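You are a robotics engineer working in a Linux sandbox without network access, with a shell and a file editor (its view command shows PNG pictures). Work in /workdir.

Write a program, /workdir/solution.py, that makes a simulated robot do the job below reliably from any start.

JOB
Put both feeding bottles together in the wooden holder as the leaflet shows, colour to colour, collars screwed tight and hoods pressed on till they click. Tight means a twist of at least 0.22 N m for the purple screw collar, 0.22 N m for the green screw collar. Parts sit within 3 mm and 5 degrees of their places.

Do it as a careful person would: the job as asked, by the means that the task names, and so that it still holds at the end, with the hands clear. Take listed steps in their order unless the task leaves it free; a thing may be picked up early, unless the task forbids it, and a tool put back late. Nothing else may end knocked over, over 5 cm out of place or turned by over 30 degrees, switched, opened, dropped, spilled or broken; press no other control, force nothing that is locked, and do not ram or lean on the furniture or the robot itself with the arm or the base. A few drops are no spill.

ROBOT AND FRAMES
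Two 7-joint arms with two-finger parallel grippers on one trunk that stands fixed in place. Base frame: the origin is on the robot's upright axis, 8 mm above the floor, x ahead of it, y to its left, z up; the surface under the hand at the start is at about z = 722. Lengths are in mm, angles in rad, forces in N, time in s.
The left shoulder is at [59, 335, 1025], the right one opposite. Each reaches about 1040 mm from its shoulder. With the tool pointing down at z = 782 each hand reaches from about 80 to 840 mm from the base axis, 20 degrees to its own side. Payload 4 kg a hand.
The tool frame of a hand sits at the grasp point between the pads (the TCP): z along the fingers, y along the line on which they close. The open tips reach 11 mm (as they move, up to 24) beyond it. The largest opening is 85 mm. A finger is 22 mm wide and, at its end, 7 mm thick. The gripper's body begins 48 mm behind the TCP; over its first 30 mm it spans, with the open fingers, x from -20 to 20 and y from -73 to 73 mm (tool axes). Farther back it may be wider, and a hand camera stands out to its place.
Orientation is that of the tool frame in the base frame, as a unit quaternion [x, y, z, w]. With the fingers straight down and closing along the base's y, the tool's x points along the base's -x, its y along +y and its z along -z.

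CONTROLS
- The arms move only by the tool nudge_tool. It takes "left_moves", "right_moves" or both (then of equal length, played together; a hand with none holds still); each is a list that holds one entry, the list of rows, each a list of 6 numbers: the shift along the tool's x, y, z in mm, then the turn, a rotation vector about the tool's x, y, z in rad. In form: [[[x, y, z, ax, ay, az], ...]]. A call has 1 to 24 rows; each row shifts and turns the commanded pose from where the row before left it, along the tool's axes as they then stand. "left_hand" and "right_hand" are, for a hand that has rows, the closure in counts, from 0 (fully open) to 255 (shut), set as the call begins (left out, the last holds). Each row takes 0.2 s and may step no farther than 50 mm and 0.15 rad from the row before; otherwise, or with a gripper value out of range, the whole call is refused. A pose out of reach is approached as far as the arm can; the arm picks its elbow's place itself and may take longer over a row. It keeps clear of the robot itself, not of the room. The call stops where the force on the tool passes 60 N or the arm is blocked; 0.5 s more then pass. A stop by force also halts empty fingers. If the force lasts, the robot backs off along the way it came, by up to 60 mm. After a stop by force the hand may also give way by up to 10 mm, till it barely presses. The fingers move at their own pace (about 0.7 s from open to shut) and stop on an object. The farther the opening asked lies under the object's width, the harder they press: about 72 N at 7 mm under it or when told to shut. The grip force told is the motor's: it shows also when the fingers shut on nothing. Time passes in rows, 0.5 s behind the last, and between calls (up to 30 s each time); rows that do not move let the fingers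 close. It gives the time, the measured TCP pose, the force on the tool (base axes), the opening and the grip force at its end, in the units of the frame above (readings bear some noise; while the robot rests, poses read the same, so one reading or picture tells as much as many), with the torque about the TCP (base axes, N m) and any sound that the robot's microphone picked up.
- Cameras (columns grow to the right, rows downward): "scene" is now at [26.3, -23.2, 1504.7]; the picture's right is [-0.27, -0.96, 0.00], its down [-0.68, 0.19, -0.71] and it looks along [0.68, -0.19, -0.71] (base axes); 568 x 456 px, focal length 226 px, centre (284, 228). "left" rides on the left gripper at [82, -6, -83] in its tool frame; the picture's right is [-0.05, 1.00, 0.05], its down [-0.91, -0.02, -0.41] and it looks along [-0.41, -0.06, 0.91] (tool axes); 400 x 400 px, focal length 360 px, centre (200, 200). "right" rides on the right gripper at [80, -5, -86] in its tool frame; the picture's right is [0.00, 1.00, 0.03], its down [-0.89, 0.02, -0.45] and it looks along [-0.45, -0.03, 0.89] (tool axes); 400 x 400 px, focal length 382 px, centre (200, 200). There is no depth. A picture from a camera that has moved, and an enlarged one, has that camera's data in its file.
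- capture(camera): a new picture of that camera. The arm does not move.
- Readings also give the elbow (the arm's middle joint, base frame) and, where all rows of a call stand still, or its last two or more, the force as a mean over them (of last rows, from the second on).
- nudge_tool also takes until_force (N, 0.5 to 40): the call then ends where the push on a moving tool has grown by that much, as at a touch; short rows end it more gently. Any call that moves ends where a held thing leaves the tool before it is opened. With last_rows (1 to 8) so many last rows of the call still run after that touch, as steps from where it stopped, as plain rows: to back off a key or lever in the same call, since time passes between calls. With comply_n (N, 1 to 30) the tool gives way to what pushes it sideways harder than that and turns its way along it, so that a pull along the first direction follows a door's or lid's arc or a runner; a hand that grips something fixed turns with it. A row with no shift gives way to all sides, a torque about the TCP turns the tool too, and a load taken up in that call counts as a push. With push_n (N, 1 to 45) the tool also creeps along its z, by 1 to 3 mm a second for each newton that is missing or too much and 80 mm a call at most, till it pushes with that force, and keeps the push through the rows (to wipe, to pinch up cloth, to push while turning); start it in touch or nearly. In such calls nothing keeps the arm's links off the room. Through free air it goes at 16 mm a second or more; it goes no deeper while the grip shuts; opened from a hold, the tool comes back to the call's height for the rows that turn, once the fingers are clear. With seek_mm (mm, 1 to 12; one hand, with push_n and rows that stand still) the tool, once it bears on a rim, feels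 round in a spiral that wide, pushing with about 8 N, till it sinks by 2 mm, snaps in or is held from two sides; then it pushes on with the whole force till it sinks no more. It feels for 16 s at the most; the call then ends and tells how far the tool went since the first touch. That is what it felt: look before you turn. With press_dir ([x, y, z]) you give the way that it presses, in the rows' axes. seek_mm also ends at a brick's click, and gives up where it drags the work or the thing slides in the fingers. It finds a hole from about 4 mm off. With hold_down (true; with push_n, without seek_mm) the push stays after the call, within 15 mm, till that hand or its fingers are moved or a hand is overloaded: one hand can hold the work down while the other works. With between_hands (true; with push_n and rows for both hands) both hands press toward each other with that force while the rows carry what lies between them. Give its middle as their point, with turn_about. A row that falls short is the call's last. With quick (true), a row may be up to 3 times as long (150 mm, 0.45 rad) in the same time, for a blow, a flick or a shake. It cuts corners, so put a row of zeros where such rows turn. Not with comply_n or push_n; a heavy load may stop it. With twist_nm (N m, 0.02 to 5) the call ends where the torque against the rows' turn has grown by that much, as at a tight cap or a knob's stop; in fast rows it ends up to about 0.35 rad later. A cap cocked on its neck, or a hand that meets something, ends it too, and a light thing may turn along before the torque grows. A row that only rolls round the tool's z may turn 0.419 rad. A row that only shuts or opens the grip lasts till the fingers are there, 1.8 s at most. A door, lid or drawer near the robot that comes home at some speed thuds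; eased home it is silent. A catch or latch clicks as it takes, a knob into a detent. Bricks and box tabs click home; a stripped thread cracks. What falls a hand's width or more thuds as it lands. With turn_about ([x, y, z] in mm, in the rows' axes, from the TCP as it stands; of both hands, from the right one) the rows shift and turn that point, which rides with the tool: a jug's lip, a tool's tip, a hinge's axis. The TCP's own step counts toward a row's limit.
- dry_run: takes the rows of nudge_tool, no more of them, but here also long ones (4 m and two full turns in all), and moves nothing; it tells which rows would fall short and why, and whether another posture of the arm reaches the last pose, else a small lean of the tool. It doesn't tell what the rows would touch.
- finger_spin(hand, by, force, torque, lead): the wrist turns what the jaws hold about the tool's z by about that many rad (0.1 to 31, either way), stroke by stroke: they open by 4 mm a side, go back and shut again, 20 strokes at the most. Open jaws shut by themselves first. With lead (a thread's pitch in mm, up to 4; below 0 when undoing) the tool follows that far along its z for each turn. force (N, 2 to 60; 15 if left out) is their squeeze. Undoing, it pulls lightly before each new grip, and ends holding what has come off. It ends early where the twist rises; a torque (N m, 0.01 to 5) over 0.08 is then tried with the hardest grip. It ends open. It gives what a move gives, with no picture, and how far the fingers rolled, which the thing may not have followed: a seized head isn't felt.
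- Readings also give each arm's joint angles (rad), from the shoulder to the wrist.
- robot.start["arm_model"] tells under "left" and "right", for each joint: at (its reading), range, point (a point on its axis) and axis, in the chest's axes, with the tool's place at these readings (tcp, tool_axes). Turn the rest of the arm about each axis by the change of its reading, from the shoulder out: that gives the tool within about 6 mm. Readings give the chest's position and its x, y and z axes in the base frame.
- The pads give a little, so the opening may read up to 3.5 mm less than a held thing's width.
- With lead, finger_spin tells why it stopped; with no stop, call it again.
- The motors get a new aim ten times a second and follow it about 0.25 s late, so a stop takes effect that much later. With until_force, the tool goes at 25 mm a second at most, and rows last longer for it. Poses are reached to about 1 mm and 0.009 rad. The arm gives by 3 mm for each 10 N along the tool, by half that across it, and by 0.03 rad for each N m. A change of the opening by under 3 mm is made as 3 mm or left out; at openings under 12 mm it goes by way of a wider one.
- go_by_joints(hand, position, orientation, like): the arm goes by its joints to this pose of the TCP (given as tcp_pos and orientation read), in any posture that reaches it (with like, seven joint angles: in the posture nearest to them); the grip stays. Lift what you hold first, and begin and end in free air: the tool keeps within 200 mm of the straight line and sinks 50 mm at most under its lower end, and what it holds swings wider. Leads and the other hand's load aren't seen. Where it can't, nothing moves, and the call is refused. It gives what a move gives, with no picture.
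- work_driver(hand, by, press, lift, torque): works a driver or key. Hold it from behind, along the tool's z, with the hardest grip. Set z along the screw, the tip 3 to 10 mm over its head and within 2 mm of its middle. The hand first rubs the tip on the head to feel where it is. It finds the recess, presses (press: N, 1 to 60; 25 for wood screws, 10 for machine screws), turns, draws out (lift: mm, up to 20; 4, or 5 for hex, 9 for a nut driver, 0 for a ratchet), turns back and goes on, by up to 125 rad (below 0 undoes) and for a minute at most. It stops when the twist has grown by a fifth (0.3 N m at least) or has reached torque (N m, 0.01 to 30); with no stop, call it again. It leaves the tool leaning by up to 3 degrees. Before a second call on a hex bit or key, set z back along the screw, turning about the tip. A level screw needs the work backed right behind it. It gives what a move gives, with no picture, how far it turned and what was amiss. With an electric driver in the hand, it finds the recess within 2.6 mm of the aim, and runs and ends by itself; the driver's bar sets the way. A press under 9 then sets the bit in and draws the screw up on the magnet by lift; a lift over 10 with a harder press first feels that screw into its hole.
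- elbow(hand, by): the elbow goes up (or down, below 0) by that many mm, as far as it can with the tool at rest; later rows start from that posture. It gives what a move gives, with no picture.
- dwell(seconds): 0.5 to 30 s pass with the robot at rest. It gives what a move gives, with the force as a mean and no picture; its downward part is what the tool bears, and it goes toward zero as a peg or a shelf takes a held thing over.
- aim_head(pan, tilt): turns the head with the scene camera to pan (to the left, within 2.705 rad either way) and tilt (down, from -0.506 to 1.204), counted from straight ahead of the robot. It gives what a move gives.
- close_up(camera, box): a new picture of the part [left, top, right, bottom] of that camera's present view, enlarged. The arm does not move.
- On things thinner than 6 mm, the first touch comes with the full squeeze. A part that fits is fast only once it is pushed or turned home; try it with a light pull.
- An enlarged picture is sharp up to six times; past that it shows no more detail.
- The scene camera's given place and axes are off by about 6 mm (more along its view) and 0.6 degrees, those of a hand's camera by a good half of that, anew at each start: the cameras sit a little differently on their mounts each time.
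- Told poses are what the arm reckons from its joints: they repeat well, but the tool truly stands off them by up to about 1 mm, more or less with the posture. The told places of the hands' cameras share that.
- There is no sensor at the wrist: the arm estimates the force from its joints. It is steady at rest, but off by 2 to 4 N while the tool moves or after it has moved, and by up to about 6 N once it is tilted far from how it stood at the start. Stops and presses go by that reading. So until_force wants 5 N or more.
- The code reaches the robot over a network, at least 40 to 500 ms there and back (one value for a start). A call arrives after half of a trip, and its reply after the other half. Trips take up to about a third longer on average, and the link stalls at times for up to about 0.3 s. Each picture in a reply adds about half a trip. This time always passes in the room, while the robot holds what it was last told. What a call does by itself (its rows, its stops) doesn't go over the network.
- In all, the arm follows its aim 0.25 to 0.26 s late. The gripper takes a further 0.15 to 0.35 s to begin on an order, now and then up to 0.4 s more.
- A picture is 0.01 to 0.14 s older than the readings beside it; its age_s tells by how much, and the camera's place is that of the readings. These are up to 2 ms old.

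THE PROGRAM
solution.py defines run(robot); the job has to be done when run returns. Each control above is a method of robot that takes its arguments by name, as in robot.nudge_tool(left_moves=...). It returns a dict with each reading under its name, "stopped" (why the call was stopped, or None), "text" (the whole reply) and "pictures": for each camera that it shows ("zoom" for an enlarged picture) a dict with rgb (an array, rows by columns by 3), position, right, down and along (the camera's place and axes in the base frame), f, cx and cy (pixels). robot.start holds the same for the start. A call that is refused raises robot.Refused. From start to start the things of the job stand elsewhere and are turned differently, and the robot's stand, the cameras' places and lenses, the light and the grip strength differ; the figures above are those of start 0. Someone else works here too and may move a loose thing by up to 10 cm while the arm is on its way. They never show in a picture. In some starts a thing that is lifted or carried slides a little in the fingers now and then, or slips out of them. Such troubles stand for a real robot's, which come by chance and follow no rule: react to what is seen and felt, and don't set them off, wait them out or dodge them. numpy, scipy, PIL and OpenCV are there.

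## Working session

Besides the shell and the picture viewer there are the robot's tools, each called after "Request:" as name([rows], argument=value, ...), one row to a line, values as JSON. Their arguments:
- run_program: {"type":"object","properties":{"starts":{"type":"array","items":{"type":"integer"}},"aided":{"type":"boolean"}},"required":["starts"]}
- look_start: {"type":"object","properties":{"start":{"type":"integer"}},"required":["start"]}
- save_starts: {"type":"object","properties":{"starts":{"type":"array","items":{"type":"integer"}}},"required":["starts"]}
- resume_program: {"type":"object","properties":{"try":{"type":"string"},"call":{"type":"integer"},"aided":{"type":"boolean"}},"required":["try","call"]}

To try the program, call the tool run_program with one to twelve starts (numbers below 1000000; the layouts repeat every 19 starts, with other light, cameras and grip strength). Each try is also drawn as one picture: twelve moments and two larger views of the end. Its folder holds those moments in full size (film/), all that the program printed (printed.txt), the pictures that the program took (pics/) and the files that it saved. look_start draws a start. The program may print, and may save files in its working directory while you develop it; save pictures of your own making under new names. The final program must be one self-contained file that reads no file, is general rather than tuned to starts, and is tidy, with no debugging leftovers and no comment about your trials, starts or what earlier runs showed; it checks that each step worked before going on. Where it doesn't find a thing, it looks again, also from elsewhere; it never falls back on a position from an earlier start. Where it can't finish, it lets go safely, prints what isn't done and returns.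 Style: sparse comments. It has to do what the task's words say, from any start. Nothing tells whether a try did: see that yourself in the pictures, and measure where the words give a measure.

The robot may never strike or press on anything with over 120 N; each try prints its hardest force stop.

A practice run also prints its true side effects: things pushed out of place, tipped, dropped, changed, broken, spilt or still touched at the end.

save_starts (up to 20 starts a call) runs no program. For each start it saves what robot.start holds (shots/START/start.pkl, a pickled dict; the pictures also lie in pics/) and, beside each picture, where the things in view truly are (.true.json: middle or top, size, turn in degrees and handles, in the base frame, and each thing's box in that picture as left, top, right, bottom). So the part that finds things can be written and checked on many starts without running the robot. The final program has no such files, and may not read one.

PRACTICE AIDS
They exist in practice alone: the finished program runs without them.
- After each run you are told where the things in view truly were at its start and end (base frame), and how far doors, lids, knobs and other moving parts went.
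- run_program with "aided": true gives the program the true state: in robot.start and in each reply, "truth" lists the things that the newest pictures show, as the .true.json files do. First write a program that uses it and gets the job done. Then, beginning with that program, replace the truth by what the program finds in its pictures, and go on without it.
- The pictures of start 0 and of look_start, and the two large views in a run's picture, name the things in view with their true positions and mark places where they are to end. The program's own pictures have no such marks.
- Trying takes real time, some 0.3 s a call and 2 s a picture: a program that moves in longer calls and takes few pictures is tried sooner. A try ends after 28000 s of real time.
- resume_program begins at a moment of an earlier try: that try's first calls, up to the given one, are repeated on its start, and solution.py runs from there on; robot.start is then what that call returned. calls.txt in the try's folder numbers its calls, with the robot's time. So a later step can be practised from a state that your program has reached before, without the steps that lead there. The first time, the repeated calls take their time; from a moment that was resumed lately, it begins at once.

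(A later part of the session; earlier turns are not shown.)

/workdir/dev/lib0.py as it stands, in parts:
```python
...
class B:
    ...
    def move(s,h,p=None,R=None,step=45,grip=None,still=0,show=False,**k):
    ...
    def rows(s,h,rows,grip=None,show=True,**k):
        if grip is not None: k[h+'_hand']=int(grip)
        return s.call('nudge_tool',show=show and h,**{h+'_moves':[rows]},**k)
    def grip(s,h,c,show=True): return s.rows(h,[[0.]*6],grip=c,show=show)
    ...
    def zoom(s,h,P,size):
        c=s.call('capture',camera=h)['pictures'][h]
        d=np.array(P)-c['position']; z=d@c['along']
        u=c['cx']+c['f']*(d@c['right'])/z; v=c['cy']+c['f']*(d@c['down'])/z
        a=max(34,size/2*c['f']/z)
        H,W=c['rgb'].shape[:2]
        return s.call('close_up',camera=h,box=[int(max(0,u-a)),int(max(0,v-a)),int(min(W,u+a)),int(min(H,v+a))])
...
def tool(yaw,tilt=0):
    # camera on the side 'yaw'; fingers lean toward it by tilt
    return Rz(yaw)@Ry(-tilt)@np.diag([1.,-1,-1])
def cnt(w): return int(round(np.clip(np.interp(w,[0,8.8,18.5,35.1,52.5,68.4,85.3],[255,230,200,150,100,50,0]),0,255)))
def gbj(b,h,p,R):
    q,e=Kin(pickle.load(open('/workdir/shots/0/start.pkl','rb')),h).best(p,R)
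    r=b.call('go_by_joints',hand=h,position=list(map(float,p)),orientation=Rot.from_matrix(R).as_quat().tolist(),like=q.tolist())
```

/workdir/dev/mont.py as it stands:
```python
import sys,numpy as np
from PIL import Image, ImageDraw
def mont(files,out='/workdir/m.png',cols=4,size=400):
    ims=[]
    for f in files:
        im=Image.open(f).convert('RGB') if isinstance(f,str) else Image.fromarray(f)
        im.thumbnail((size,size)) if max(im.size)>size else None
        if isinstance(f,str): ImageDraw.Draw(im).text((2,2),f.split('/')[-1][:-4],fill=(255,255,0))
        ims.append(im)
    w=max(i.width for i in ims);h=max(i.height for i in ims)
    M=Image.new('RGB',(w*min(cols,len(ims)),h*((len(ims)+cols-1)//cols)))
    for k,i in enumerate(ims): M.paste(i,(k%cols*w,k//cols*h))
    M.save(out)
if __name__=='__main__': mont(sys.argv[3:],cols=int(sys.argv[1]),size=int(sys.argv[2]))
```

```bash
cd /workdir; cat dev/lib0.py > solution.py; cat >> solution.py <<'E'
def run(robot):
    b=B(robot)
    h='right'; H=np.array([676.1,-244.5]); top=849.3
    known=set(robot.start)
    def call(name,show=False,**k):
        b.n+=1; b.r=getattr(robot,name)(**k)
        new={k:v for k,v in b.r.items() if k not in known and 'mean' not in k and 'allow' not in k and 'stopped' not in k}
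        if new: print(b.n,new)
        return b.r
    b.call=call
    def tr(m=''): print(b.n,m,b.r['right_tcp_pos'],b.r['right_contact_force'][2],b.r['right_ft_torque'][2],b.r['left_ft_torque'][2],b.r['right_joint angles'][6],[(o['centre'][2],o['yaw']) for o in b.r['truth'] if np.hypot(*(o['centre'][:2]-H))<60 and o['name'][-6:] in('bottle','collar')],(b.r['stopped'] or '')[10:18])
    b.grip(h,cnt(58)); z=872.5
    b.move(h,[*H,z],tool(.3))
    R=tool(-.52,1.4); g=np.array([*H,802])-R[:,2]*8
    gbj(b,'left',[560,150,1000],tool(-.52,1.4))
    b.move('left',g-R[:,2]*70+[0,0,100],R); b.move('left',g-R[:,2]*70,R); b.move('left',g,R);print(b.r['left_tcp_pos'],g,b.r['left_joint angles'],b.r['stopped']); b.grip('left',255)
    b.call('close_up',camera='scene',box=[200,140,400,300])
    for i in range(12):
        b.move(h,[*H,z],tool(.3)); b.grip(h,255)
        b.rows(h,[[0,0,0.07,0,0,.14]]*12,twist_nm=.3); tr('run'); z-=.8
        if b.r['stopped']: break
        b.grip(h,cnt(58))
    b.grip(h,cnt(58)); b.move(h,[*H,z+.5],tool(.3)); b.grip(h,255)
    for t in (.3,.3,.4,.4,.5,.5,.6,.7,.8,.9,1,1.2,1.5):
        b.rows(h,[[0,0,0.,0,0,.03]]*14,twist_nm=t); tr(t)
        if not b.r['stopped']: b.grip(h,cnt(58)); b.move(h,[*H,z+.5],tool(.3)); b.grip(h,255)
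E
```

```text
(no output)
```

Request:
resume_program(try="011_start0", call=70, aided=true)

```text
start 0: the program crashed; ended at 138 s after 8 calls; force stops 0; side effects: fb bottle1 is still touched; picture: runs/016_start0/film.png
truly, at the start (base frame, mm): bottle holder middle [661.0, -291.0, 740.0], turned -108.0 degrees; purple feeding bottle middle [708.0, -120.0, 781.0], turned -160.0 degrees; vent insert middle [692.0, -547.0, 732.0], turned -44.0 degrees; vent tube middle [711.0, 200.0, 776.0], turned -41.0 degrees; latex teat middle [582.0, -2.0, 745.0], turned -78.0 degrees; green feeding bottle middle [604.0, 222.0, 781.0], turned -10.0 degrees; vent insert middle [531.0, -200.0, 732.0], turned 100.0 degrees; vent tube middle [703.0, 153.0, 776.0], turned 67.0 degrees; latex teat middle [690.0, -6.0, 745.0], turned -16.0 degrees; purple screw collar middle [535.0, 230.0, 732.0], turned -81.0 degrees; purple bottle hood middle [526.0, -506.0, 748.0], turned 28.0 degrees; green screw collar middle [581.0, 115.0, 732.0], turned 89.0 degrees; green bottle hood middle [493.0, 96.0, 748.0], turned -167.0 degrees; tube stand middle [707.0, 177.0, 740.0], turned -99.0 degrees
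truly, at the end (base frame, mm): bottle holder middle [661.0, -291.0, 740.0], turned -108.0 degrees; purple feeding bottle middle [677.0, -245.0, 791.0], turned -160.0 degrees; vent insert middle [692.0, -547.0, 732.0], turned -44.0 degrees; latex teat middle [677.0, -244.0, 874.0], turned -77.0 degrees; green feeding bottle middle [604.0, 222.0, 781.0], turned -10.0 degrees; vent tube middle [677.0, -244.0, 823.0], turned 75.0 degrees; latex teat middle [690.0, -6.0, 745.0], turned -16.0 degrees; purple screw collar middle [677.0, -244.0, 855.0], turned -76.0 degrees; purple bottle hood middle [526.0, -506.0, 748.0], turned 28.0 degrees; green screw collar middle [581.0, 115.0, 732.0], turned 89.0 degrees; green bottle hood middle [493.0, 96.0, 748.0], turned -167.0 degrees; leaflet middle [957.0, -227.0, 855.0], turned -77.0 degrees
[669.3, -240.6, 802.7] [ 669.25846259 -240.58279682  803.35973714] [0.579, 1.4, -0.562, 1.375, -0.262, -1.127, 0.649] None
8 {'2.84 times; it has an f, cx and cy of its own': ''}
Traceback (most recent call last):
  File "solution.py", line 113, in run
    b.move(h,[*H,z],tool(.3)); b.grip(h,255)
    ~~~~~~^^^^^^^^^^^^^^^^^^^
  File "solution.py", line 23, in move
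    p0,R0=s.pose(h)
          ~~~~~~^^^
  File "solution.py", line 21, in pose
    return np.array(s.r[h+'_tcp_pos']),Rot.from_quat(s.r[h+'_orientation']).as_matrix()
                    ~~~^^^^^^^^^^^^^^
KeyError: 'right_tcp_pos'
```

```bash
cd /workdir; sed -i "s/    b.call('close_up',camera='scene'/    robot.close_up(camera='scene'/" solution.py
```

```text
(no output)
```

Request:
resume_program(try="011_start0", call=70, aided=true)

```text
start 0: the program ran to its end; ended at 245 s after 59 calls; force stops 0; side effects: fb bottle1 is still touched; fb collar1 is still touched; picture: runs/017_start0/film.png
truly, at the start (base frame, mm): bottle holder middle [661.0, -291.0, 740.0], turned -108.0 degrees; purple feeding bottle middle [708.0, -120.0, 781.0], turned -160.0 degrees; vent insert middle [692.0, -547.0, 732.0], turned -44.0 degrees; vent tube middle [711.0, 200.0, 776.0], turned -41.0 degrees; latex teat middle [582.0, -2.0, 745.0], turned -78.0 degrees; green feeding bottle middle [604.0, 222.0, 781.0], turned -10.0 degrees; vent insert middle [531.0, -200.0, 732.0], turned 100.0 degrees; vent tube middle [703.0, 153.0, 776.0], turned 67.0 degrees; latex teat middle [690.0, -6.0, 745.0], turned -16.0 degrees; purple screw collar middle [535.0, 230.0, 732.0], turned -81.0 degrees; purple bottle hood middle [526.0, -506.0, 748.0], turned 28.0 degrees; green screw collar middle [581.0, 115.0, 732.0], turned 89.0 degrees; green bottle hood middle [493.0, 96.0, 748.0], turned -167.0 degrees; tube stand middle [707.0, 177.0, 740.0], turned -99.0 degrees
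truly, at the end (base frame, mm): bottle holder middle [660.0, -292.0, 740.0], turned -108.0 degrees; purple feeding bottle middle [674.0, -247.0, 791.0], turned 180.0 degrees; vent insert middle [692.0, -547.0, 732.0], turned -44.0 degrees; latex teat middle [674.0, -246.0, 874.0], turned -98.0 degrees; green feeding bottle middle [604.0, 222.0, 781.0], turned -10.0 degrees; vent tube middle [674.0, -246.0, 823.0], turned 55.0 degrees; latex teat middle [690.0, -6.0, 745.0], turned -16.0 degrees; purple screw collar middle [674.0, -246.0, 847.0], turned 141.0 degrees; purple bottle hood middle [526.0, -506.0, 748.0], turned 28.0 degrees; green screw collar middle [581.0, 115.0, 732.0], turned 89.0 degrees; green bottle hood middle [493.0, 96.0, 748.0], turned -167.0 degrees; leaflet middle [957.0, -227.0, 855.0], turned -77.0 degrees
[669.3, -240.6, 802.7] [ 669.25846259 -240.58279682  803.35973714] [0.579, 1.4, -0.562, 1.375, -0.262, -1.127, 0.649] None
10 run [676.5, -243.8, 871.9] 0.9 0.06 -0.03 -1.25 [(791.0, -160.0), (854.0, -173.0)] 
14 run [676.3, -243.8, 872.0] 1.3 -0.1 -0.25 -1.25 [(791.0, -160.0), (853.0, 90.0)] 
18 run [676.4, -243.8, 870.8] 2.2 -0.1 -0.27 -1.246 [(791.0, -160.0), (852.0, -7.0)] 
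22 run [676.4, -243.8, 869.4] 1.6 0.16 -0.38 -1.234 [(791.0, -160.0), (851.0, -103.0)] 
26 run [676.5, -243.7, 868.0] -0.5 0.14 -0.2 -1.246 [(791.0, -160.0), (851.0, 160.0)] 
30 run [676.4, -244.1, 866.9] 0.1 0.03 -0.13 -1.237 [(791.0, -160.0), (850.0, 63.0)] 
34 run [676.7, -243.5, 867.1] 2.4 0.16 -0.11 -1.248 [(791.0, -160.0), (849.0, -33.0)] 
38 run [676.3, -243.7, 867.4] 2.4 0.14 -0.24 -1.239 [(791.0, -160.0), (848.0, -130.0)] 
42 run [676.3, -244.5, 865.9] -0.8 0.0 -0.08 -0.819 [(791.0, -161.0), (847.0, 160.0)]  row 10 
46 0.3 [676.7, -244.7, 866.8] -0.5 0.02 -0.26 0.229 [(791.0, -162.0), (847.0, 160.0)]  row 3 (
47 0.3 [676.7, -244.9, 866.8] 0.3 -0.05 -0.19 0.22 [(791.0, -162.0), (847.0, 159.0)]  row 3 (
48 0.4 [676.5, -245.0, 866.8] -0.8 -0.03 -0.07 0.202 [(791.0, -163.0), (847.0, 158.0)]  row 3 (
49 0.4 [676.2, -245.0, 866.7] -0.6 -0.14 -0.22 0.19 [(791.0, -164.0), (847.0, 157.0)]  row 3 (
50 0.5 [676.1, -245.0, 866.7] -1.6 -0.21 -0.28 0.168 [(791.0, -165.0), (847.0, 156.0)]  row 3 (
51 0.5 [676.0, -245.1, 866.7] -1.3 -0.2 -0.22 0.15 [(791.0, -167.0), (847.0, 155.0)]  row 3 (
52 0.6 [676.0, -245.3, 866.7] -1.3 -0.17 -0.33 0.129 [(791.0, -168.0), (847.0, 153.0)]  row 3 (
53 0.7 [675.8, -245.3, 866.7] 0.4 -0.08 -0.32 0.108 [(791.0, -169.0), (847.0, 152.0)]  row 3 (
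54 0.8 [675.8, -245.5, 866.7] -0.4 -0.07 -0.4 0.084 [(791.0, -171.0), (847.0, 150.0)]  row 3 (
55 0.9 [675.7, -245.6, 866.8] -0.4 0.04 -0.13 0.056 [(791.0, -173.0), (847.0, 149.0)]  row 4 (
56 1 [675.4, -245.7, 866.8] -1.1 0.03 -0.42 0.019 [(791.0, -175.0), (847.0, 146.0)]  row 4 (
57 1.2 [675.0, -245.5, 866.7] -0.7 0.05 -0.2 -0.021 [(791.0, -177.0), (847.0, 144.0)]  row 4 (
58 1.5 [674.5, -245.7, 866.6] -0.9 0.1 0.01 -0.066 [(791.0, 180.0), (847.0, 141.0)]  row 4 (
```

```bash
cd /workdir; cp runs/016_start0/pics/*zoom.png /tmp/; python3 dev/mont.py 1 600 $(ls runs/016_start0/pics/*zoom.png | tail -1)
```

```text
(no output)
```

View /workdir/m.png

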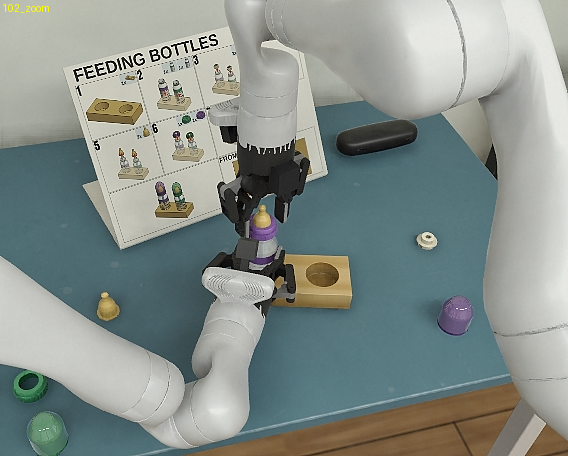

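```bash
cd /workdir; python3 - <<'E'
s=open('solution.py').read()
i=s.index("    def tr(m=''): print(b.n,m")
s=s[:i]+'''    def tr(m=''): print(b.n,m,b.r['right_tcp_pos'],b.r['right_contact_force'],b.r['right_grip_force'],b.r['right_grip_width'],[(o['centre'],o['foot_top_z'],o['tilt']) for o in b.r['truth'] if np.hypot(*(o['centre'][:2]-H))<60 and o['name'][-4:] in('hood',)],(b.r['stopped'] or '')[10:18])
    b.grip(h,cnt(65)); b.move(h,[*H,1000],tool(0))
    b.grip('left',0); R=tool(-.52,1.4); g=np.array([*H,802])-R[:,2]*8
    b.move('left',g-R[:,2]*70,R); b.move('left',g-R[:,2]*70+[0,0,100],R); b.move('left',[600,200,1000],R)
    b.move(h,[526,-506,1000],tool(0)); b.move(h,[526,-506,752]); b.grip(h,cnt(39)); b.move(h,[526,-506,1000]); b.move(h,[*H,1000]); b.move(h,[*H,940]); b.move(h,[*H,935])
    for f in (6,6,10,15,20,25,30,35,40):
        b.move(h,[*H,860],until_force=f,step=5); tr(f)
    b.grip(h,cnt(65)); b.move(h,[*H,950]); tr(); b.grip(h,255)
    robot.close_up(camera='right',box=[100,100,300,300])
    for f in (6,10,20,30,40):
        b.move(h,[*H,890],until_force=f,step=5); tr(f)
    b.move(h,[*H,950]); tr()
'''
open('solution.py','w').write(s)
E
```

```text
(no output)
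```

Request:
resume_program(try="017_start0", call=120, aided=true)

```text
start 0: the program ran to its end; ended at 289 s after 32 calls; force stops 1, the hardest at 64 N; side effects: none; picture: runs/018_start0/film.png
truly, at the start (base frame, mm): bottle holder middle [661.0, -291.0, 740.0], turned -108.0 degrees; purple feeding bottle middle [708.0, -120.0, 781.0], turned -160.0 degrees; vent insert middle [692.0, -547.0, 732.0], turned -44.0 degrees; vent tube middle [711.0, 200.0, 776.0], turned -41.0 degrees; latex teat middle [582.0, -2.0, 745.0], turned -78.0 degrees; green feeding bottle middle [604.0, 222.0, 781.0], turned -10.0 degrees; vent insert middle [531.0, -200.0, 732.0], turned 100.0 degrees; vent tube middle [703.0, 153.0, 776.0], turned 67.0 degrees; latex teat middle [690.0, -6.0, 745.0], turned -16.0 degrees; purple screw collar middle [535.0, 230.0, 732.0], turned -81.0 degrees; purple bottle hood middle [526.0, -506.0, 748.0], turned 28.0 degrees; green screw collar middle [581.0, 115.0, 732.0], turned 89.0 degrees; green bottle hood middle [493.0, 96.0, 748.0], turned -167.0 degrees; tube stand middle [707.0, 177.0, 740.0], turned -99.0 degrees
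truly, at the end (base frame, mm): bottle holder middle [661.0, -291.0, 740.0], turned -108.0 degrees; purple feeding bottle middle [677.0, -246.0, 791.0], turned -163.0 degrees; vent insert middle [692.0, -547.0, 732.0], turned -44.0 degrees; vent tube middle [710.0, 200.0, 776.0], turned -41.0 degrees; green feeding bottle middle [604.0, 222.0, 781.0], turned -10.0 degrees; latex teat middle [690.0, -6.0, 745.0], turned -16.0 degrees; purple screw collar middle [677.0, -246.0, 847.0], turned 158.0 degrees; purple bottle hood middle [677.0, -246.0, 876.0], turned 28.0 degrees; green screw collar middle [581.0, 115.0, 732.0], turned 89.0 degrees; green bottle hood middle [493.0, 96.0, 748.0], turned -167.0 degrees; tube stand middle [707.0, 176.0, 740.0], turned -99.0 degrees; leaflet middle [957.0, -227.0, 855.0], turned -77.0 degrees
14 6 [676.2, -244.2, 885.9] [0.3, 0.3, 0.7] 53.1 46.3 [([678.0, -245.0, 882.0], [856.0, 908.0], 0)]  row 13 
15 6 [676.1, -244.2, 885.9] [0.9, 0.1, 0.5] 52.7 46.3 [([678.0, -245.0, 882.0], [856.0, 908.0], 0)]  row 3 (
16 10 [676.4, -244.0, 885.9] [1.1, -0.1, 0.3] 52.6 46.3 [([678.0, -245.0, 882.0], [856.0, 908.0], 0)]  row 3 (
17 15 [677.1, -244.0, 885.8] [0.9, -0.7, 0.6] 53.0 46.3 [([678.0, -245.0, 882.0], [856.0, 908.0], 0)]  row 4 (
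18 20 [677.0, -243.9, 885.6] [0.7, 0.6, 1.4] 52.5 46.3 [([678.0, -245.0, 882.0], [856.0, 908.0], 0)]  row 5 (
19 {'heard': 'snap'}
19 25 [676.5, -244.5, 879.4] [0.2, 0.7, 1.1] 52.5 46.3 [([678.0, -245.0, 876.0], [849.0, 902.0], 0)]  row 6 (
20 30 [677.0, -244.2, 878.9] [-5.8, -1.0, 26.9] 52.7 46.3 [([678.0, -245.0, 875.0], [849.0, 901.0], 0)] 
21 35 [678.8, -244.0, 878.6] [-11.3, -1.9, 51.7] 52.9 46.3 [([681.0, -245.0, 875.0], [848.0, 902.0], 2)] 
22 {'stops so far': '1, the hardest at 64 N'}
22 40 [680.9, -244.4, 878.8] [-0.9, 0.4, 3.4] 69.8 46.3 [([683.0, -245.0, 876.0], [849.0, 904.0], 3)]  row 3 (
23 {'stops so far': '1, the hardest at 64 N'}
24 {'stops so far': '1, the hardest at 64 N'}
24  [676.5, -244.1, 948.0] [0.8, 0.2, -0.5] 0.0 64.7 [([676.0, -246.0, 876.0], [850.0, 901.0], 0)] 
25 {'stops so far': '1, the hardest at 64 N'}
26 {'stops so far': '1, the hardest at 64 N'}
26 6 [676.9, -243.9, 925.6] [-1.6, 0.4, 0.4] 61.6 0.0 [([677.0, -245.0, 876.0], [849.0, 902.0], 0)]  row 7 (
27 {'stops so far': '1, the hardest at 64 N'}
27 10 [677.3, -244.1, 925.7] [-0.3, 0.5, 0.3] 62.1 0.0 [([677.0, -246.0, 876.0], [849.0, 902.0], 0)]  row 3 (
28 {'stops so far': '1, the hardest at 64 N'}
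28 20 [677.6, -243.9, 925.7] [-0.2, 0.9, 2.4] 62.0 0.0 [([678.0, -245.0, 876.0], [849.0, 902.0], 0)]  row 5 (
29 {'stops so far': '1, the hardest at 64 N'}
29 30 [679.5, -244.1, 926.4] [-2.4, 0.4, 4.6] 61.6 0.0 [([680.0, -245.0, 876.0], [849.0, 902.0], 1)]  row 7 (
30 {'stops so far': '1, the hardest at 64 N'}
30 40 [679.4, -244.0, 926.4] [-0.9, 0.6, 4.2] 62.1 0.0 [([680.0, -245.0, 876.0], [849.0, 902.0], 1)]  row 8 (
31 {'stops so far': '1, the hardest at 64 N'}
31  [676.1, -245.0, 947.8] [0.3, 1.0, -0.8] 57.4 0.0 [([677.0, -246.0, 876.0], [850.0, 902.0], 0)]
```

```bash
cd /workdir
cat dev/lib0.py > solution.py; cat >> solution.py <<'E'
def run(robot):
    b=B(robot); t0=time.time(); D={'start':robot.start}
    gbj(b,'left',[330,520,1060],tool(0.6)); gbj(b,'right',[330,-520,1060],tool(-.6))
    b.call('aim_head',pan=0.,tilt=.9)
    D['scene']=b.call('capture',camera='scene'); T=b.r['truth']
    D['tiles']=[robot.close_up(camera='scene',box=[x,y,x+162,y+130]) for y in(125,225) for x in(50,160,270,380)]
    print(time.time()-t0,b.r['clock'])
    for h,sg in(('left',1),('right',-1)):
        S=np.array([60,335*sg])
        o=min([o for o in T if 'collar' in o['name'] or 'insert' in o['name']],key=lambda o:abs(np.linalg.norm(o['centre'][:2]-S)-480))
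        P=np.array(o['centre']); az=np.arctan2(P[1]-S[1],P[0]-S[0]); L=D[h]=[]; D[h+'_obj']=o
        for i,(y,t,d) in enumerate([(0,0,190),(-2.1,0,190),(2.1,0,190),(0,0,330),(0,.4,200),(0,-.25,200)]):
            R=tool(az+y,t); p=P-R[:,2]*d
            if i==0: gbj(b,h,p+[0,0,60],R)
            if i==2: b.move(h,p,tool(az))
            b.move(h,p,R)
            z=b.zoom(h,P,80); L.append((b.r,z))
            if i in(0,1):
                b.grip(h,cnt(30),False); L.append((b.call('capture',camera=h),None)); b.grip(h,0,False)
        gbj(b,h,[330,520*sg,1060],tool(0.6*sg))
    pickle.dump(D,open('data.pkl','wb')); print(time.time()-t0,b.r['clock'])
E
```

```text
(no output)
```

Request:
run_program(starts=[19,20,21,22,23,24,25,26], aided=true)

```text
start 19: the program ran to its end; ended at 108 s after 66 calls; force stops 0; side effects: none; picture: runs/019_start19/film.png
truly, at the start (base frame, mm): bottle holder middle [661.0, -291.0, 740.0], turned -108.0 degrees; purple feeding bottle middle [708.0, -120.0, 781.0], turned -160.0 degrees; vent insert middle [692.0, -547.0, 732.0], turned -44.0 degrees; vent tube middle [711.0, 200.0, 776.0], turned -41.0 degrees; latex teat middle [582.0, -2.0, 745.0], turned -78.0 degrees; green feeding bottle middle [604.0, 222.0, 781.0], turned -10.0 degrees; vent insert middle [531.0, -200.0, 732.0], turned 100.0 degrees; vent tube middle [703.0, 153.0, 776.0], turned 67.0 degrees; latex teat middle [690.0, -6.0, 745.0], turned -16.0 degrees; purple screw collar middle [535.0, 230.0, 732.0], turned -81.0 degrees; purple bottle hood middle [526.0, -506.0, 748.0], turned 28.0 degrees; green screw collar middle [581.0, 115.0, 732.0], turned 89.0 degrees; green bottle hood middle [493.0, 96.0, 748.0], turned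 -167.0 degrees; tube stand middle [707.0, 177.0, 740.0], turned -99.0 degrees
truly, at the end (base frame, mm): bottle holder middle [661.0, -291.0, 740.0], turned -108.0 degrees; purple feeding bottle middle [708.0, -120.0, 781.0], turned -160.0 degrees; vent insert middle [692.0, -547.0, 732.0], turned -44.0 degrees; latex teat middle [582.0, -2.0, 745.0], turned -78.0 degrees; green feeding bottle middle [604.0, 222.0, 781.0], turned -10.0 degrees; vent insert middle [531.0, -200.0, 732.0], turned 100.0 degrees; latex teat middle [690.0, -6.0, 745.0], turned -16.0 degrees; purple screw collar middle [535.0, 230.0, 732.0], turned -81.0 degrees; purple bottle hood middle [526.0, -506.0, 748.0], turned 28.0 degrees; green screw collar middle [581.0, 115.0, 732.0], turned 89.0 degrees; green bottle hood middle [493.0, 96.0, 748.0], turned -167.0 degrees
17.989126205444336 17.8
81.48040747642517 107.7

start 20: the program ran to its end; ended at 114 s after 66 calls; force stops 0; side effects: none; picture: runs/019_start20/film.png
truly, at the start (base frame, mm): bottle holder middle [652.0, -223.0, 741.0], turned 103.0 degrees; purple feeding bottle middle [846.0, -485.0, 782.0], turned -159.0 degrees; vent insert middle [539.0, 9.0, 734.0], turned -45.0 degrees; vent tube middle [783.0, 205.0, 777.0], turned -17.0 degrees; latex teat middle [747.0, -266.0, 746.0], turned -39.0 degrees; green feeding bottle middle [636.0, 215.0, 782.0], turned 92.0 degrees; vent insert middle [542.0, -391.0, 734.0], turned 79.0 degrees; vent tube middle [758.0, 165.0, 777.0], turned 129.0 degrees; latex teat middle [498.0, 281.0, 746.0], turned 151.0 degrees; purple screw collar middle [475.0, 73.0, 733.0], turned -77.0 degrees; purple bottle hood middle [656.0, 0.0, 750.0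], turned -172.0 degrees; green screw collar middle [462.0, -345.0, 733.0], turned -68.0 degrees; green bottle hood middle [605.0, 347.0, 750.0], turned 25.0 degrees; tube stand middle [771.0, 185.0, 741.0], turned -122.0 degrees
truly, at the end (base frame, mm): bottle holder middle [652.0, -223.0, 741.0], turned 103.0 degrees; purple feeding bottle middle [846.0, -485.0, 782.0], turned -159.0 degrees; vent insert middle [539.0, 9.0, 734.0], turned -45.0 degrees; latex teat middle [747.0, -266.0, 746.0], turned -39.0 degrees; green feeding bottle middle [636.0, 215.0, 782.0], turned 92.0 degrees; vent insert middle [542.0, -391.0, 734.0], turned 79.0 degrees; latex teat middle [498.0, 281.0, 746.0], turned 151.0 degrees; purple screw collar middle [475.0, 73.0, 733.0], turned -77.0 degrees; purple bottle hood middle [656.0, 0.0, 750.0], turned -172.0 degrees; green screw collar middle [462.0, -345.0, 733.0], turned -68.0 degrees; green bottle hood middle [605.0, 347.0, 750.0], turned 25.0 degrees
19.139018774032593 18.1
86.49865913391113 114.1

start 21: the program ran to its end; ended at 102 s after 66 calls; force stops 0; side effects: none; picture: runs/019_start21/film.png
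truly, at the start (base frame, mm): bottle holder middle [701.0, -307.0, 751.0], turned 97.0 degrees; purple feeding bottle middle [500.0, 247.0, 791.0], turned -92.0 degrees; vent insert middle [783.0, 171.0, 743.0], turned 25.0 degrees; latex teat middle [537.0, -115.0, 755.0], turned 6.0 degrees; green feeding bottle middle [583.0, -537.0, 791.0], turned 170.0 degrees; vent insert middle [510.0, -38.0, 743.0], turned -46.0 degrees; vent tube middle [707.0, 300.0, 786.0], turned -128.0 degrees; latex teat middle [631.0, -78.0, 755.0], turned -176.0 degrees; purple screw collar middle [628.0, 14.0, 743.0], turned 172.0 degrees; purple bottle hood middle [566.0, 258.0, 759.0], turned 109.0 degrees; green screw collar middle [466.0, -257.0, 743.0], turned -172.0 degrees; green bottle hood middle [676.0, 204.0, 759.0], turned -51.0 degrees
truly, at the end (base frame, mm): bottle holder middle [701.0, -307.0, 751.0], turned 97.0 degrees; purple feeding bottle middle [500.0, 247.0, 791.0], turned -92.0 degrees; vent insert middle [783.0, 171.0, 743.0], turned 25.0 degrees; vent tube middle [708.0, 346.0, 786.0], turned 176.0 degrees; latex teat middle [537.0, -115.0, 755.0], turned 6.0 degrees; green feeding bottle middle [583.0, -537.0, 791.0], turned 170.0 degrees; vent insert middle [510.0, -38.0, 743.0], turned -46.0 degrees; vent tube middle [707.0, 300.0, 786.0], turned -128.0 degrees; latex teat middle [631.0, -78.0, 755.0], turned -176.0 degrees; purple screw collar middle [628.0, 14.0, 743.0], turned 172.0 degrees; purple bottle hood middle [566.0, 258.0, 759.0], turned 109.0 degrees; green screw collar middle [466.0, -257.0, 743.0], turned -172.0 degrees; green bottle hood middle [676.0, 204.0, 759.0], turned -51.0 degrees
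15.076482057571411 17.1
79.17429494857788 101.4

start 22: the program ran to its end; ended at 80 s after 66 calls; force stops 0; side effects: none; picture: runs/019_start22/film.png
truly, at the start (base frame, mm): bottle holder middle [540.0, -209.0, 749.0], turned -89.0 degrees; purple feeding bottle middle [439.0, -144.0, 795.0], turned 158.0 degrees; vent insert middle [392.0, -377.0, 740.0], turned -158.0 degrees; vent tube middle [770.0, 190.0, 790.0], turned -157.0 degrees; latex teat middle [693.0, -280.0, 754.0], turned -55.0 degrees; green feeding bottle middle [388.0, -501.0, 795.0], turned -64.0 degrees; vent insert middle [384.0, -299.0, 740.0], turned 84.0 degrees; vent tube middle [795.0, 142.0, 790.0], turned 108.0 degrees; latex teat middle [647.0, -508.0, 754.0], turned 162.0 degrees; purple screw collar middle [558.0, 230.0, 740.0], turned -94.0 degrees; purple bottle hood middle [476.0, 56.0, 758.0], turned -102.0 degrees; green screw collar middle [703.0, -98.0, 740.0], turned 72.0 degrees; green bottle hood middle [636.0, 43.0, 758.0], turned -101.0 degrees
truly, at the end (base frame, mm): bottle holder middle [540.0, -209.0, 749.0], turned -89.0 degrees; purple feeding bottle middle [439.0, -144.0, 795.0], turned 158.0 degrees; vent insert middle [392.0, -377.0, 740.0], turned -158.0 degrees; vent tube middle [770.0, 190.0, 790.0], turned -157.0 degrees; latex teat middle [693.0, -280.0, 754.0], turned -55.0 degrees; green feeding bottle middle [388.0, -501.0, 795.0], turned -64.0 degrees; vent insert middle [384.0, -299.0, 740.0], turned 84.0 degrees; vent tube middle [795.0, 142.0, 790.0], turned 108.0 degrees; latex teat middle [647.0, -508.0, 754.0], turned 162.0 degrees; purple screw collar middle [558.0, 230.0, 740.0], turned -94.0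 degrees; purple bottle hood middle [476.0, 56.0, 758.0], turned -102.0 degrees; green screw collar middle [703.0, -98.0, 740.0], turned 72.0 degrees; green bottle hood middle [636.0, 43.0, 758.0], turned -101.0 degrees
13.446914196014404 16.9
64.2346920967102 79.9

start 23: the program ran to its end; ended at 87 s after 66 calls; force stops 0; side effects: none; picture: runs/019_start23/film.png
truly, at the start (base frame, mm): bottle holder middle [688.0, -16.0, 756.0], turned 12.0 degrees; purple feeding bottle middle [550.0, 350.0, 797.0], turned 112.0 degrees; vent insert middle [776.0, 202.0, 748.0], turned 18.0 degrees; vent tube middle [668.0, 181.0, 792.0], turned -78.0 degrees; latex teat middle [715.0, 343.0, 760.0], turned 41.0 degrees; green feeding bottle middle [619.0, -260.0, 797.0], turned 9.0 degrees; vent insert middle [669.0, -153.0, 748.0], turned 37.0 degrees; vent tube middle [703.0, 147.0, 792.0], turned -9.0 degrees; latex teat middle [576.0, 250.0, 760.0], turned -83.0 degrees; purple screw collar middle [639.0, -371.0, 747.0], turned -122.0 degrees; purple bottle hood middle [515.0, -193.0, 764.0], turned 128.0 degrees; green screw collar middle [488.0, 103.0, 747.0], turned -151.0 degrees; green bottle hood middle [721.0, -267.0, 764.0], turned -157.0 degrees; tube stand middle [685.0, 164.0, 756.0], turned -44.0 degrees
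truly, at the end (base frame, mm): bottle holder middle [688.0, -16.0, 756.0], turned 12.0 degrees; purple feeding bottle middle [550.0, 350.0, 797.0], turned 112.0 degrees; vent insert middle [776.0, 202.0, 748.0], turned 18.0 degrees; vent tube middle [668.0, 181.0, 792.0], turned -78.0 degrees; latex teat middle [715.0, 343.0, 760.0], turned 41.0 degrees; green feeding bottle middle [619.0, -260.0, 797.0], turned 9.0 degrees; vent insert middle [669.0, -153.0, 748.0], turned 37.0 degrees; vent tube middle [703.0, 147.0, 792.0], turned -9.0 degrees; latex teat middle [576.0, 250.0, 760.0], turned -83.0 degrees; purple screw collar middle [639.0, -371.0, 747.0], turned -122.0 degrees; purple bottle hood middle [515.0, -193.0, 764.0], turned 128.0 degrees; green screw collar middle [488.0, 103.0, 747.0], turned -151.0 degrees; green bottle hood middle [721.0, -267.0, 764.0], turned -157.0 degrees
14.519420862197876 17.5
69.95576548576355 87.0

start 24: the program ran to its end; ended at 96 s after 66 calls; force stops 0; side effects: none; picture: runs/019_start24/film.png
truly, at the start (base frame, mm): bottle holder middle [577.0, -165.0, 755.0], turned -96.0 degrees; purple feeding bottle middle [826.0, 186.0, 795.0], turned 74.0 degrees; vent insert middle [541.0, 45.0, 747.0], turned -25.0 degrees; vent tube middle [713.0, 236.0, 791.0], turned 14.0 degrees; latex teat middle [511.0, 92.0, 760.0], turned -84.0 degrees; green feeding bottle middle [436.0, -475.0, 795.0], turned -138.0 degrees; vent insert middle [451.0, -297.0, 747.0], turned 121.0 degrees; vent tube middle [725.0, 191.0, 791.0], turned 168.0 degrees; latex teat middle [608.0, -297.0, 760.0], turned 142.0 degrees; purple screw collar middle [578.0, 255.0, 747.0], turned -128.0 degrees; purple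 bottle hood middle [724.0, 75.0, 763.0], turned 81.0 degrees; green screw collar middle [448.0, -129.0, 747.0], turned 115.0 degrees; green bottle hood middle [533.0, -429.0, 763.0], turned -18.0 degrees; leaflet middle [829.0, -216.0, 867.0], turned -79.0 degrees; tube stand middle [719.0, 213.0, 755.0], turned -76.0 degrees
truly, at the end (base frame, mm): bottle holder middle [577.0, -165.0, 755.0], turned -96.0 degrees; purple feeding bottle middle [826.0, 186.0, 795.0], turned 74.0 degrees; vent insert middle [541.0, 45.0, 747.0], turned -25.0 degrees; vent tube middle [713.0, 236.0, 791.0], turned 14.0 degrees; latex teat middle [511.0, 92.0, 760.0], turned -84.0 degrees; green feeding bottle middle [436.0, -475.0, 795.0], turned -138.0 degrees; vent insert middle [451.0, -297.0, 747.0], turned 121.0 degrees; vent tube middle [725.0, 191.0, 791.0], turned 168.0 degrees; latex teat middle [608.0, -297.0, 760.0], turned 142.0 degrees; purple screw collar middle [578.0, 255.0, 747.0], turned -128.0 degrees; purple bottle hood middle [724.0, 75.0, 763.0], turned 81.0 degrees; green screw collar middle [448.0, -129.0, 747.0], turned 115.0 degrees; green bottle hood middle [533.0, -429.0, 763.0], turned -18.0 degrees
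16.608596324920654 17.8
73.96328711509705 95.5

start 25: the program ran to its end; ended at 87 s after 66 calls; force stops 0; side effects: none; picture: runs/019_start25/film.png
truly, at the start (base frame, mm): bottle holder middle [605.0, -58.0, 740.0], turned -171.0 degrees; purple feeding bottle middle [504.0, 461.0, 784.0], turned -8.0 degrees; vent insert middle [463.0, 113.0, 732.0], turned 160.0 degrees; vent tube middle [629.0, 451.0, 779.0], turned -43.0 degrees; latex teat middle [616.0, 135.0, 745.0], turned 94.0 degrees; green feeding bottle middle [569.0, -303.0, 784.0], turned 152.0 degrees; vent insert middle [653.0, -181.0, 732.0], turned -28.0 degrees; vent tube middle [628.0, 399.0, 779.0], turned 32.0 degrees; latex teat middle [718.0, -238.0, 745.0], turned 155.0 degrees; purple screw collar middle [491.0, 260.0, 731.0], turned -28.0 degrees; purple bottle hood middle [619.0, 267.0, 749.0], turned -35.0 degrees; green screw collar middle [635.0, -316.0, 731.0], turned -73.0 degrees; green bottle hood middle [686.0, 263.0, 749.0], turned 60.0 degrees; tube stand middle [629.0, 425.0, 740.0], turned -91.0 degrees
truly, at the end (base frame, mm): bottle holder middle [605.0, -58.0, 740.0], turned -171.0 degrees; purple feeding bottle middle [504.0, 461.0, 784.0], turned -8.0 degrees; vent insert middle [463.0, 113.0, 732.0], turned 160.0 degrees; vent tube middle [629.0, 451.0, 779.0], turned -43.0 degrees; latex teat middle [616.0, 135.0, 745.0], turned 94.0 degrees; green feeding bottle middle [569.0, -303.0, 784.0], turned 152.0 degrees; vent insert middle [653.0, -181.0, 732.0], turned -28.0 degrees; vent tube middle [628.0, 399.0, 779.0], turned 32.0 degrees; latex teat middle [718.0, -238.0, 745.0], turned 155.0 degrees; purple screw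 collar middle [491.0, 260.0, 731.0], turned -28.0 degrees; purple bottle hood middle [619.0, 267.0, 749.0], turned -35.0 degrees; green screw collar middle [635.0, -316.0, 731.0], turned -73.0 degrees; green bottle hood middle [686.0, 263.0, 749.0], turned 60.0 degrees; tube stand middle [629.0, 425.0, 740.0], turned -91.0 degrees
15.62858247756958 16.8
70.1494505405426 86.6

start 26: the program ran to its end; ended at 84 s after 66 calls; force stops 0; side effects: none; picture: runs/019_start26/film.png
truly, at the start (base frame, mm): bottle holder middle [710.0, -30.0, 748.0], turned 74.0 degrees; purple feeding bottle middle [620.0, -275.0, 792.0], turned -118.0 degrees; vent insert middle [652.0, -529.0, 739.0], turned 89.0 degrees; vent tube middle [703.0, 216.0, 787.0], turned 163.0 degrees; latex teat middle [538.0, -273.0, 753.0], turned -83.0 degrees; green feeding bottle middle [874.0, 154.0, 792.0], turned -2.0 degrees; vent insert middle [525.0, -404.0, 739.0], turned -24.0 degrees; vent tube middle [698.0, 163.0, 787.0], turned 150.0 degrees; latex teat middle [482.0, -206.0, 753.0], turned -178.0 degrees; purple screw collar middle [790.0, -219.0, 739.0], turned -127.0 degrees; purple bottle hood middle [623.0, 65.0, 757.0], turned -27.0 degrees; green screw collar middle [530.0, 162.0, 739.0], turned 133.0 degrees; green bottle hood middle [486.0, -522.0, 757.0], turned -72.0 degrees; tube stand middle [700.0, 190.0, 748.0], turned -95.0 degrees
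truly, at the end (base frame, mm): bottle holder middle [710.0, -30.0, 748.0], turned 74.0 degrees; purple feeding bottle middle [620.0, -275.0, 792.0], turned -118.0 degrees; vent insert middle [652.0, -529.0, 739.0], turned 89.0 degrees; vent tube middle [703.0, 216.0, 787.0], turned 163.0 degrees; latex teat middle [538.0, -273.0, 753.0], turned -83.0 degrees; green feeding bottle middle [874.0, 154.0, 792.0], turned -2.0 degrees; vent insert middle [525.0, -404.0, 739.0], turned -24.0 degrees; vent tube middle [698.0, 163.0, 787.0], turned 150.0 degrees; latex teat middle [482.0, -206.0, 753.0], turned -178.0 degrees; purple screw collar middle [790.0, -219.0, 739.0], turned -127.0 degrees; purple bottle hood middle [623.0, 65.0, 757.0], turned -27.0 degrees; green screw collar middle [530.0, 162.0, 739.0], turned 133.0 degrees; green bottle hood middle [486.0, -522.0, 757.0], turned -72.0 degrees
15.065342664718628 16.4
70.22383284568787 84.2
```

```bash
cd /workdir; cd dev; python3 -c "
import pickle,numpy as np
from mont import mont
ims=[]
for s in range(19,27):
    D=pickle.load(open(f'../runs/019_start{s}/data.pkl','rb')); c=D['scene']['pictures']['scene']; ims.append(c['rgb'][60:370]); print(c['f'],c['position'],[ (D[h][0][0]['pictures'][h]['f']) for h in('left','right')])
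mont(ims,cols=3,size=568)
"
```

```text
Traceback (most recent call last):
  File "<string>", line 6, in <module>
    D=pickle.load(open(f'../runs/019_start{s}/data.pkl','rb')); c=D['scene']['pictures']['scene']; ims.append(c['rgb'][60:370]); print(c['f'],c['position'],[ (D[h][0][0]['pictures'][h]['f']) for h in('left','right')])
                                                                                                                                                               ~~~~~~~~~~~~~~~~~~~~~~^^^
KeyError: 'left'
```

View /workdir/m.png

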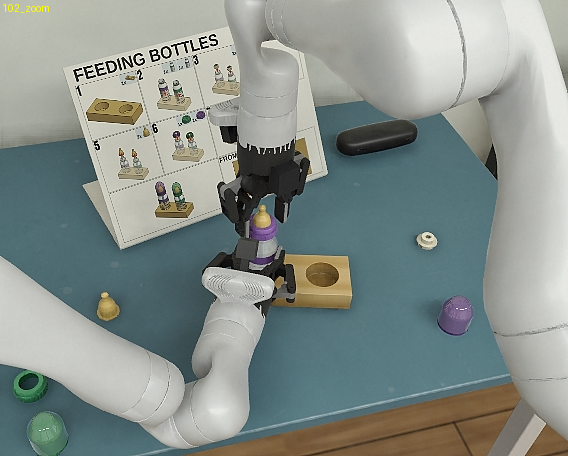

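```bash
cd /workdir/dev; python3 -c "
import pickle,numpy as np
from mont import mont
ims=[]
for s in range(19,27):
    D=pickle.load(open(f'../runs/019_start{s}/data.pkl','rb')); c=D['scene']['pictures']['scene']; ims.append(c['rgb'][60:370]); print(c['f'],c['position'],[ (D['start']['pictures'][h]['f']) for h in('left','right')],[D[h+'_obj']['name'] for h in('left','right')])
print(D['scene'].keys())
mont(ims,cols=3,size=568)
"
```

```text
220.1 [ 2.3100e+01 -1.0000e-01  1.4953e+03] [325.2, 326.8] ['purple screw collar', 'vent insert']
213.0 [2.3200e+01 1.0000e-01 1.4953e+03] [318.7, 317.9] ['purple screw collar', 'vent insert']
258.1 [2.3100e+01 1.0000e-01 1.4953e+03] [314.0, 351.8] ['vent insert', 'vent insert']
261.1 [  23.1   -0.  1495.1] [300.8, 310.0] ['purple screw collar', 'vent insert']
266.7 [ 2.3200e+01 -1.0000e-01  1.4953e+03] [309.4, 349.9] ['green screw collar', 'purple screw collar']
283.7 [ 2.3200e+01 -1.0000e-01  1.4952e+03] [360.5, 313.2] ['purple screw collar', 'green screw collar']
222.3 [ 2.3200e+01 -1.0000e-01  1.4953e+03] [357.6, 372.6] ['vent insert', 'green screw collar']
247.8 [ 2.4200e+01 -1.0000e-01  1.4939e+03] [314.1, 319.8] ['green screw collar', 'vent insert']
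dict_keys(['stopped', 'text', 'taken', 'truth', 'pictures'])
```

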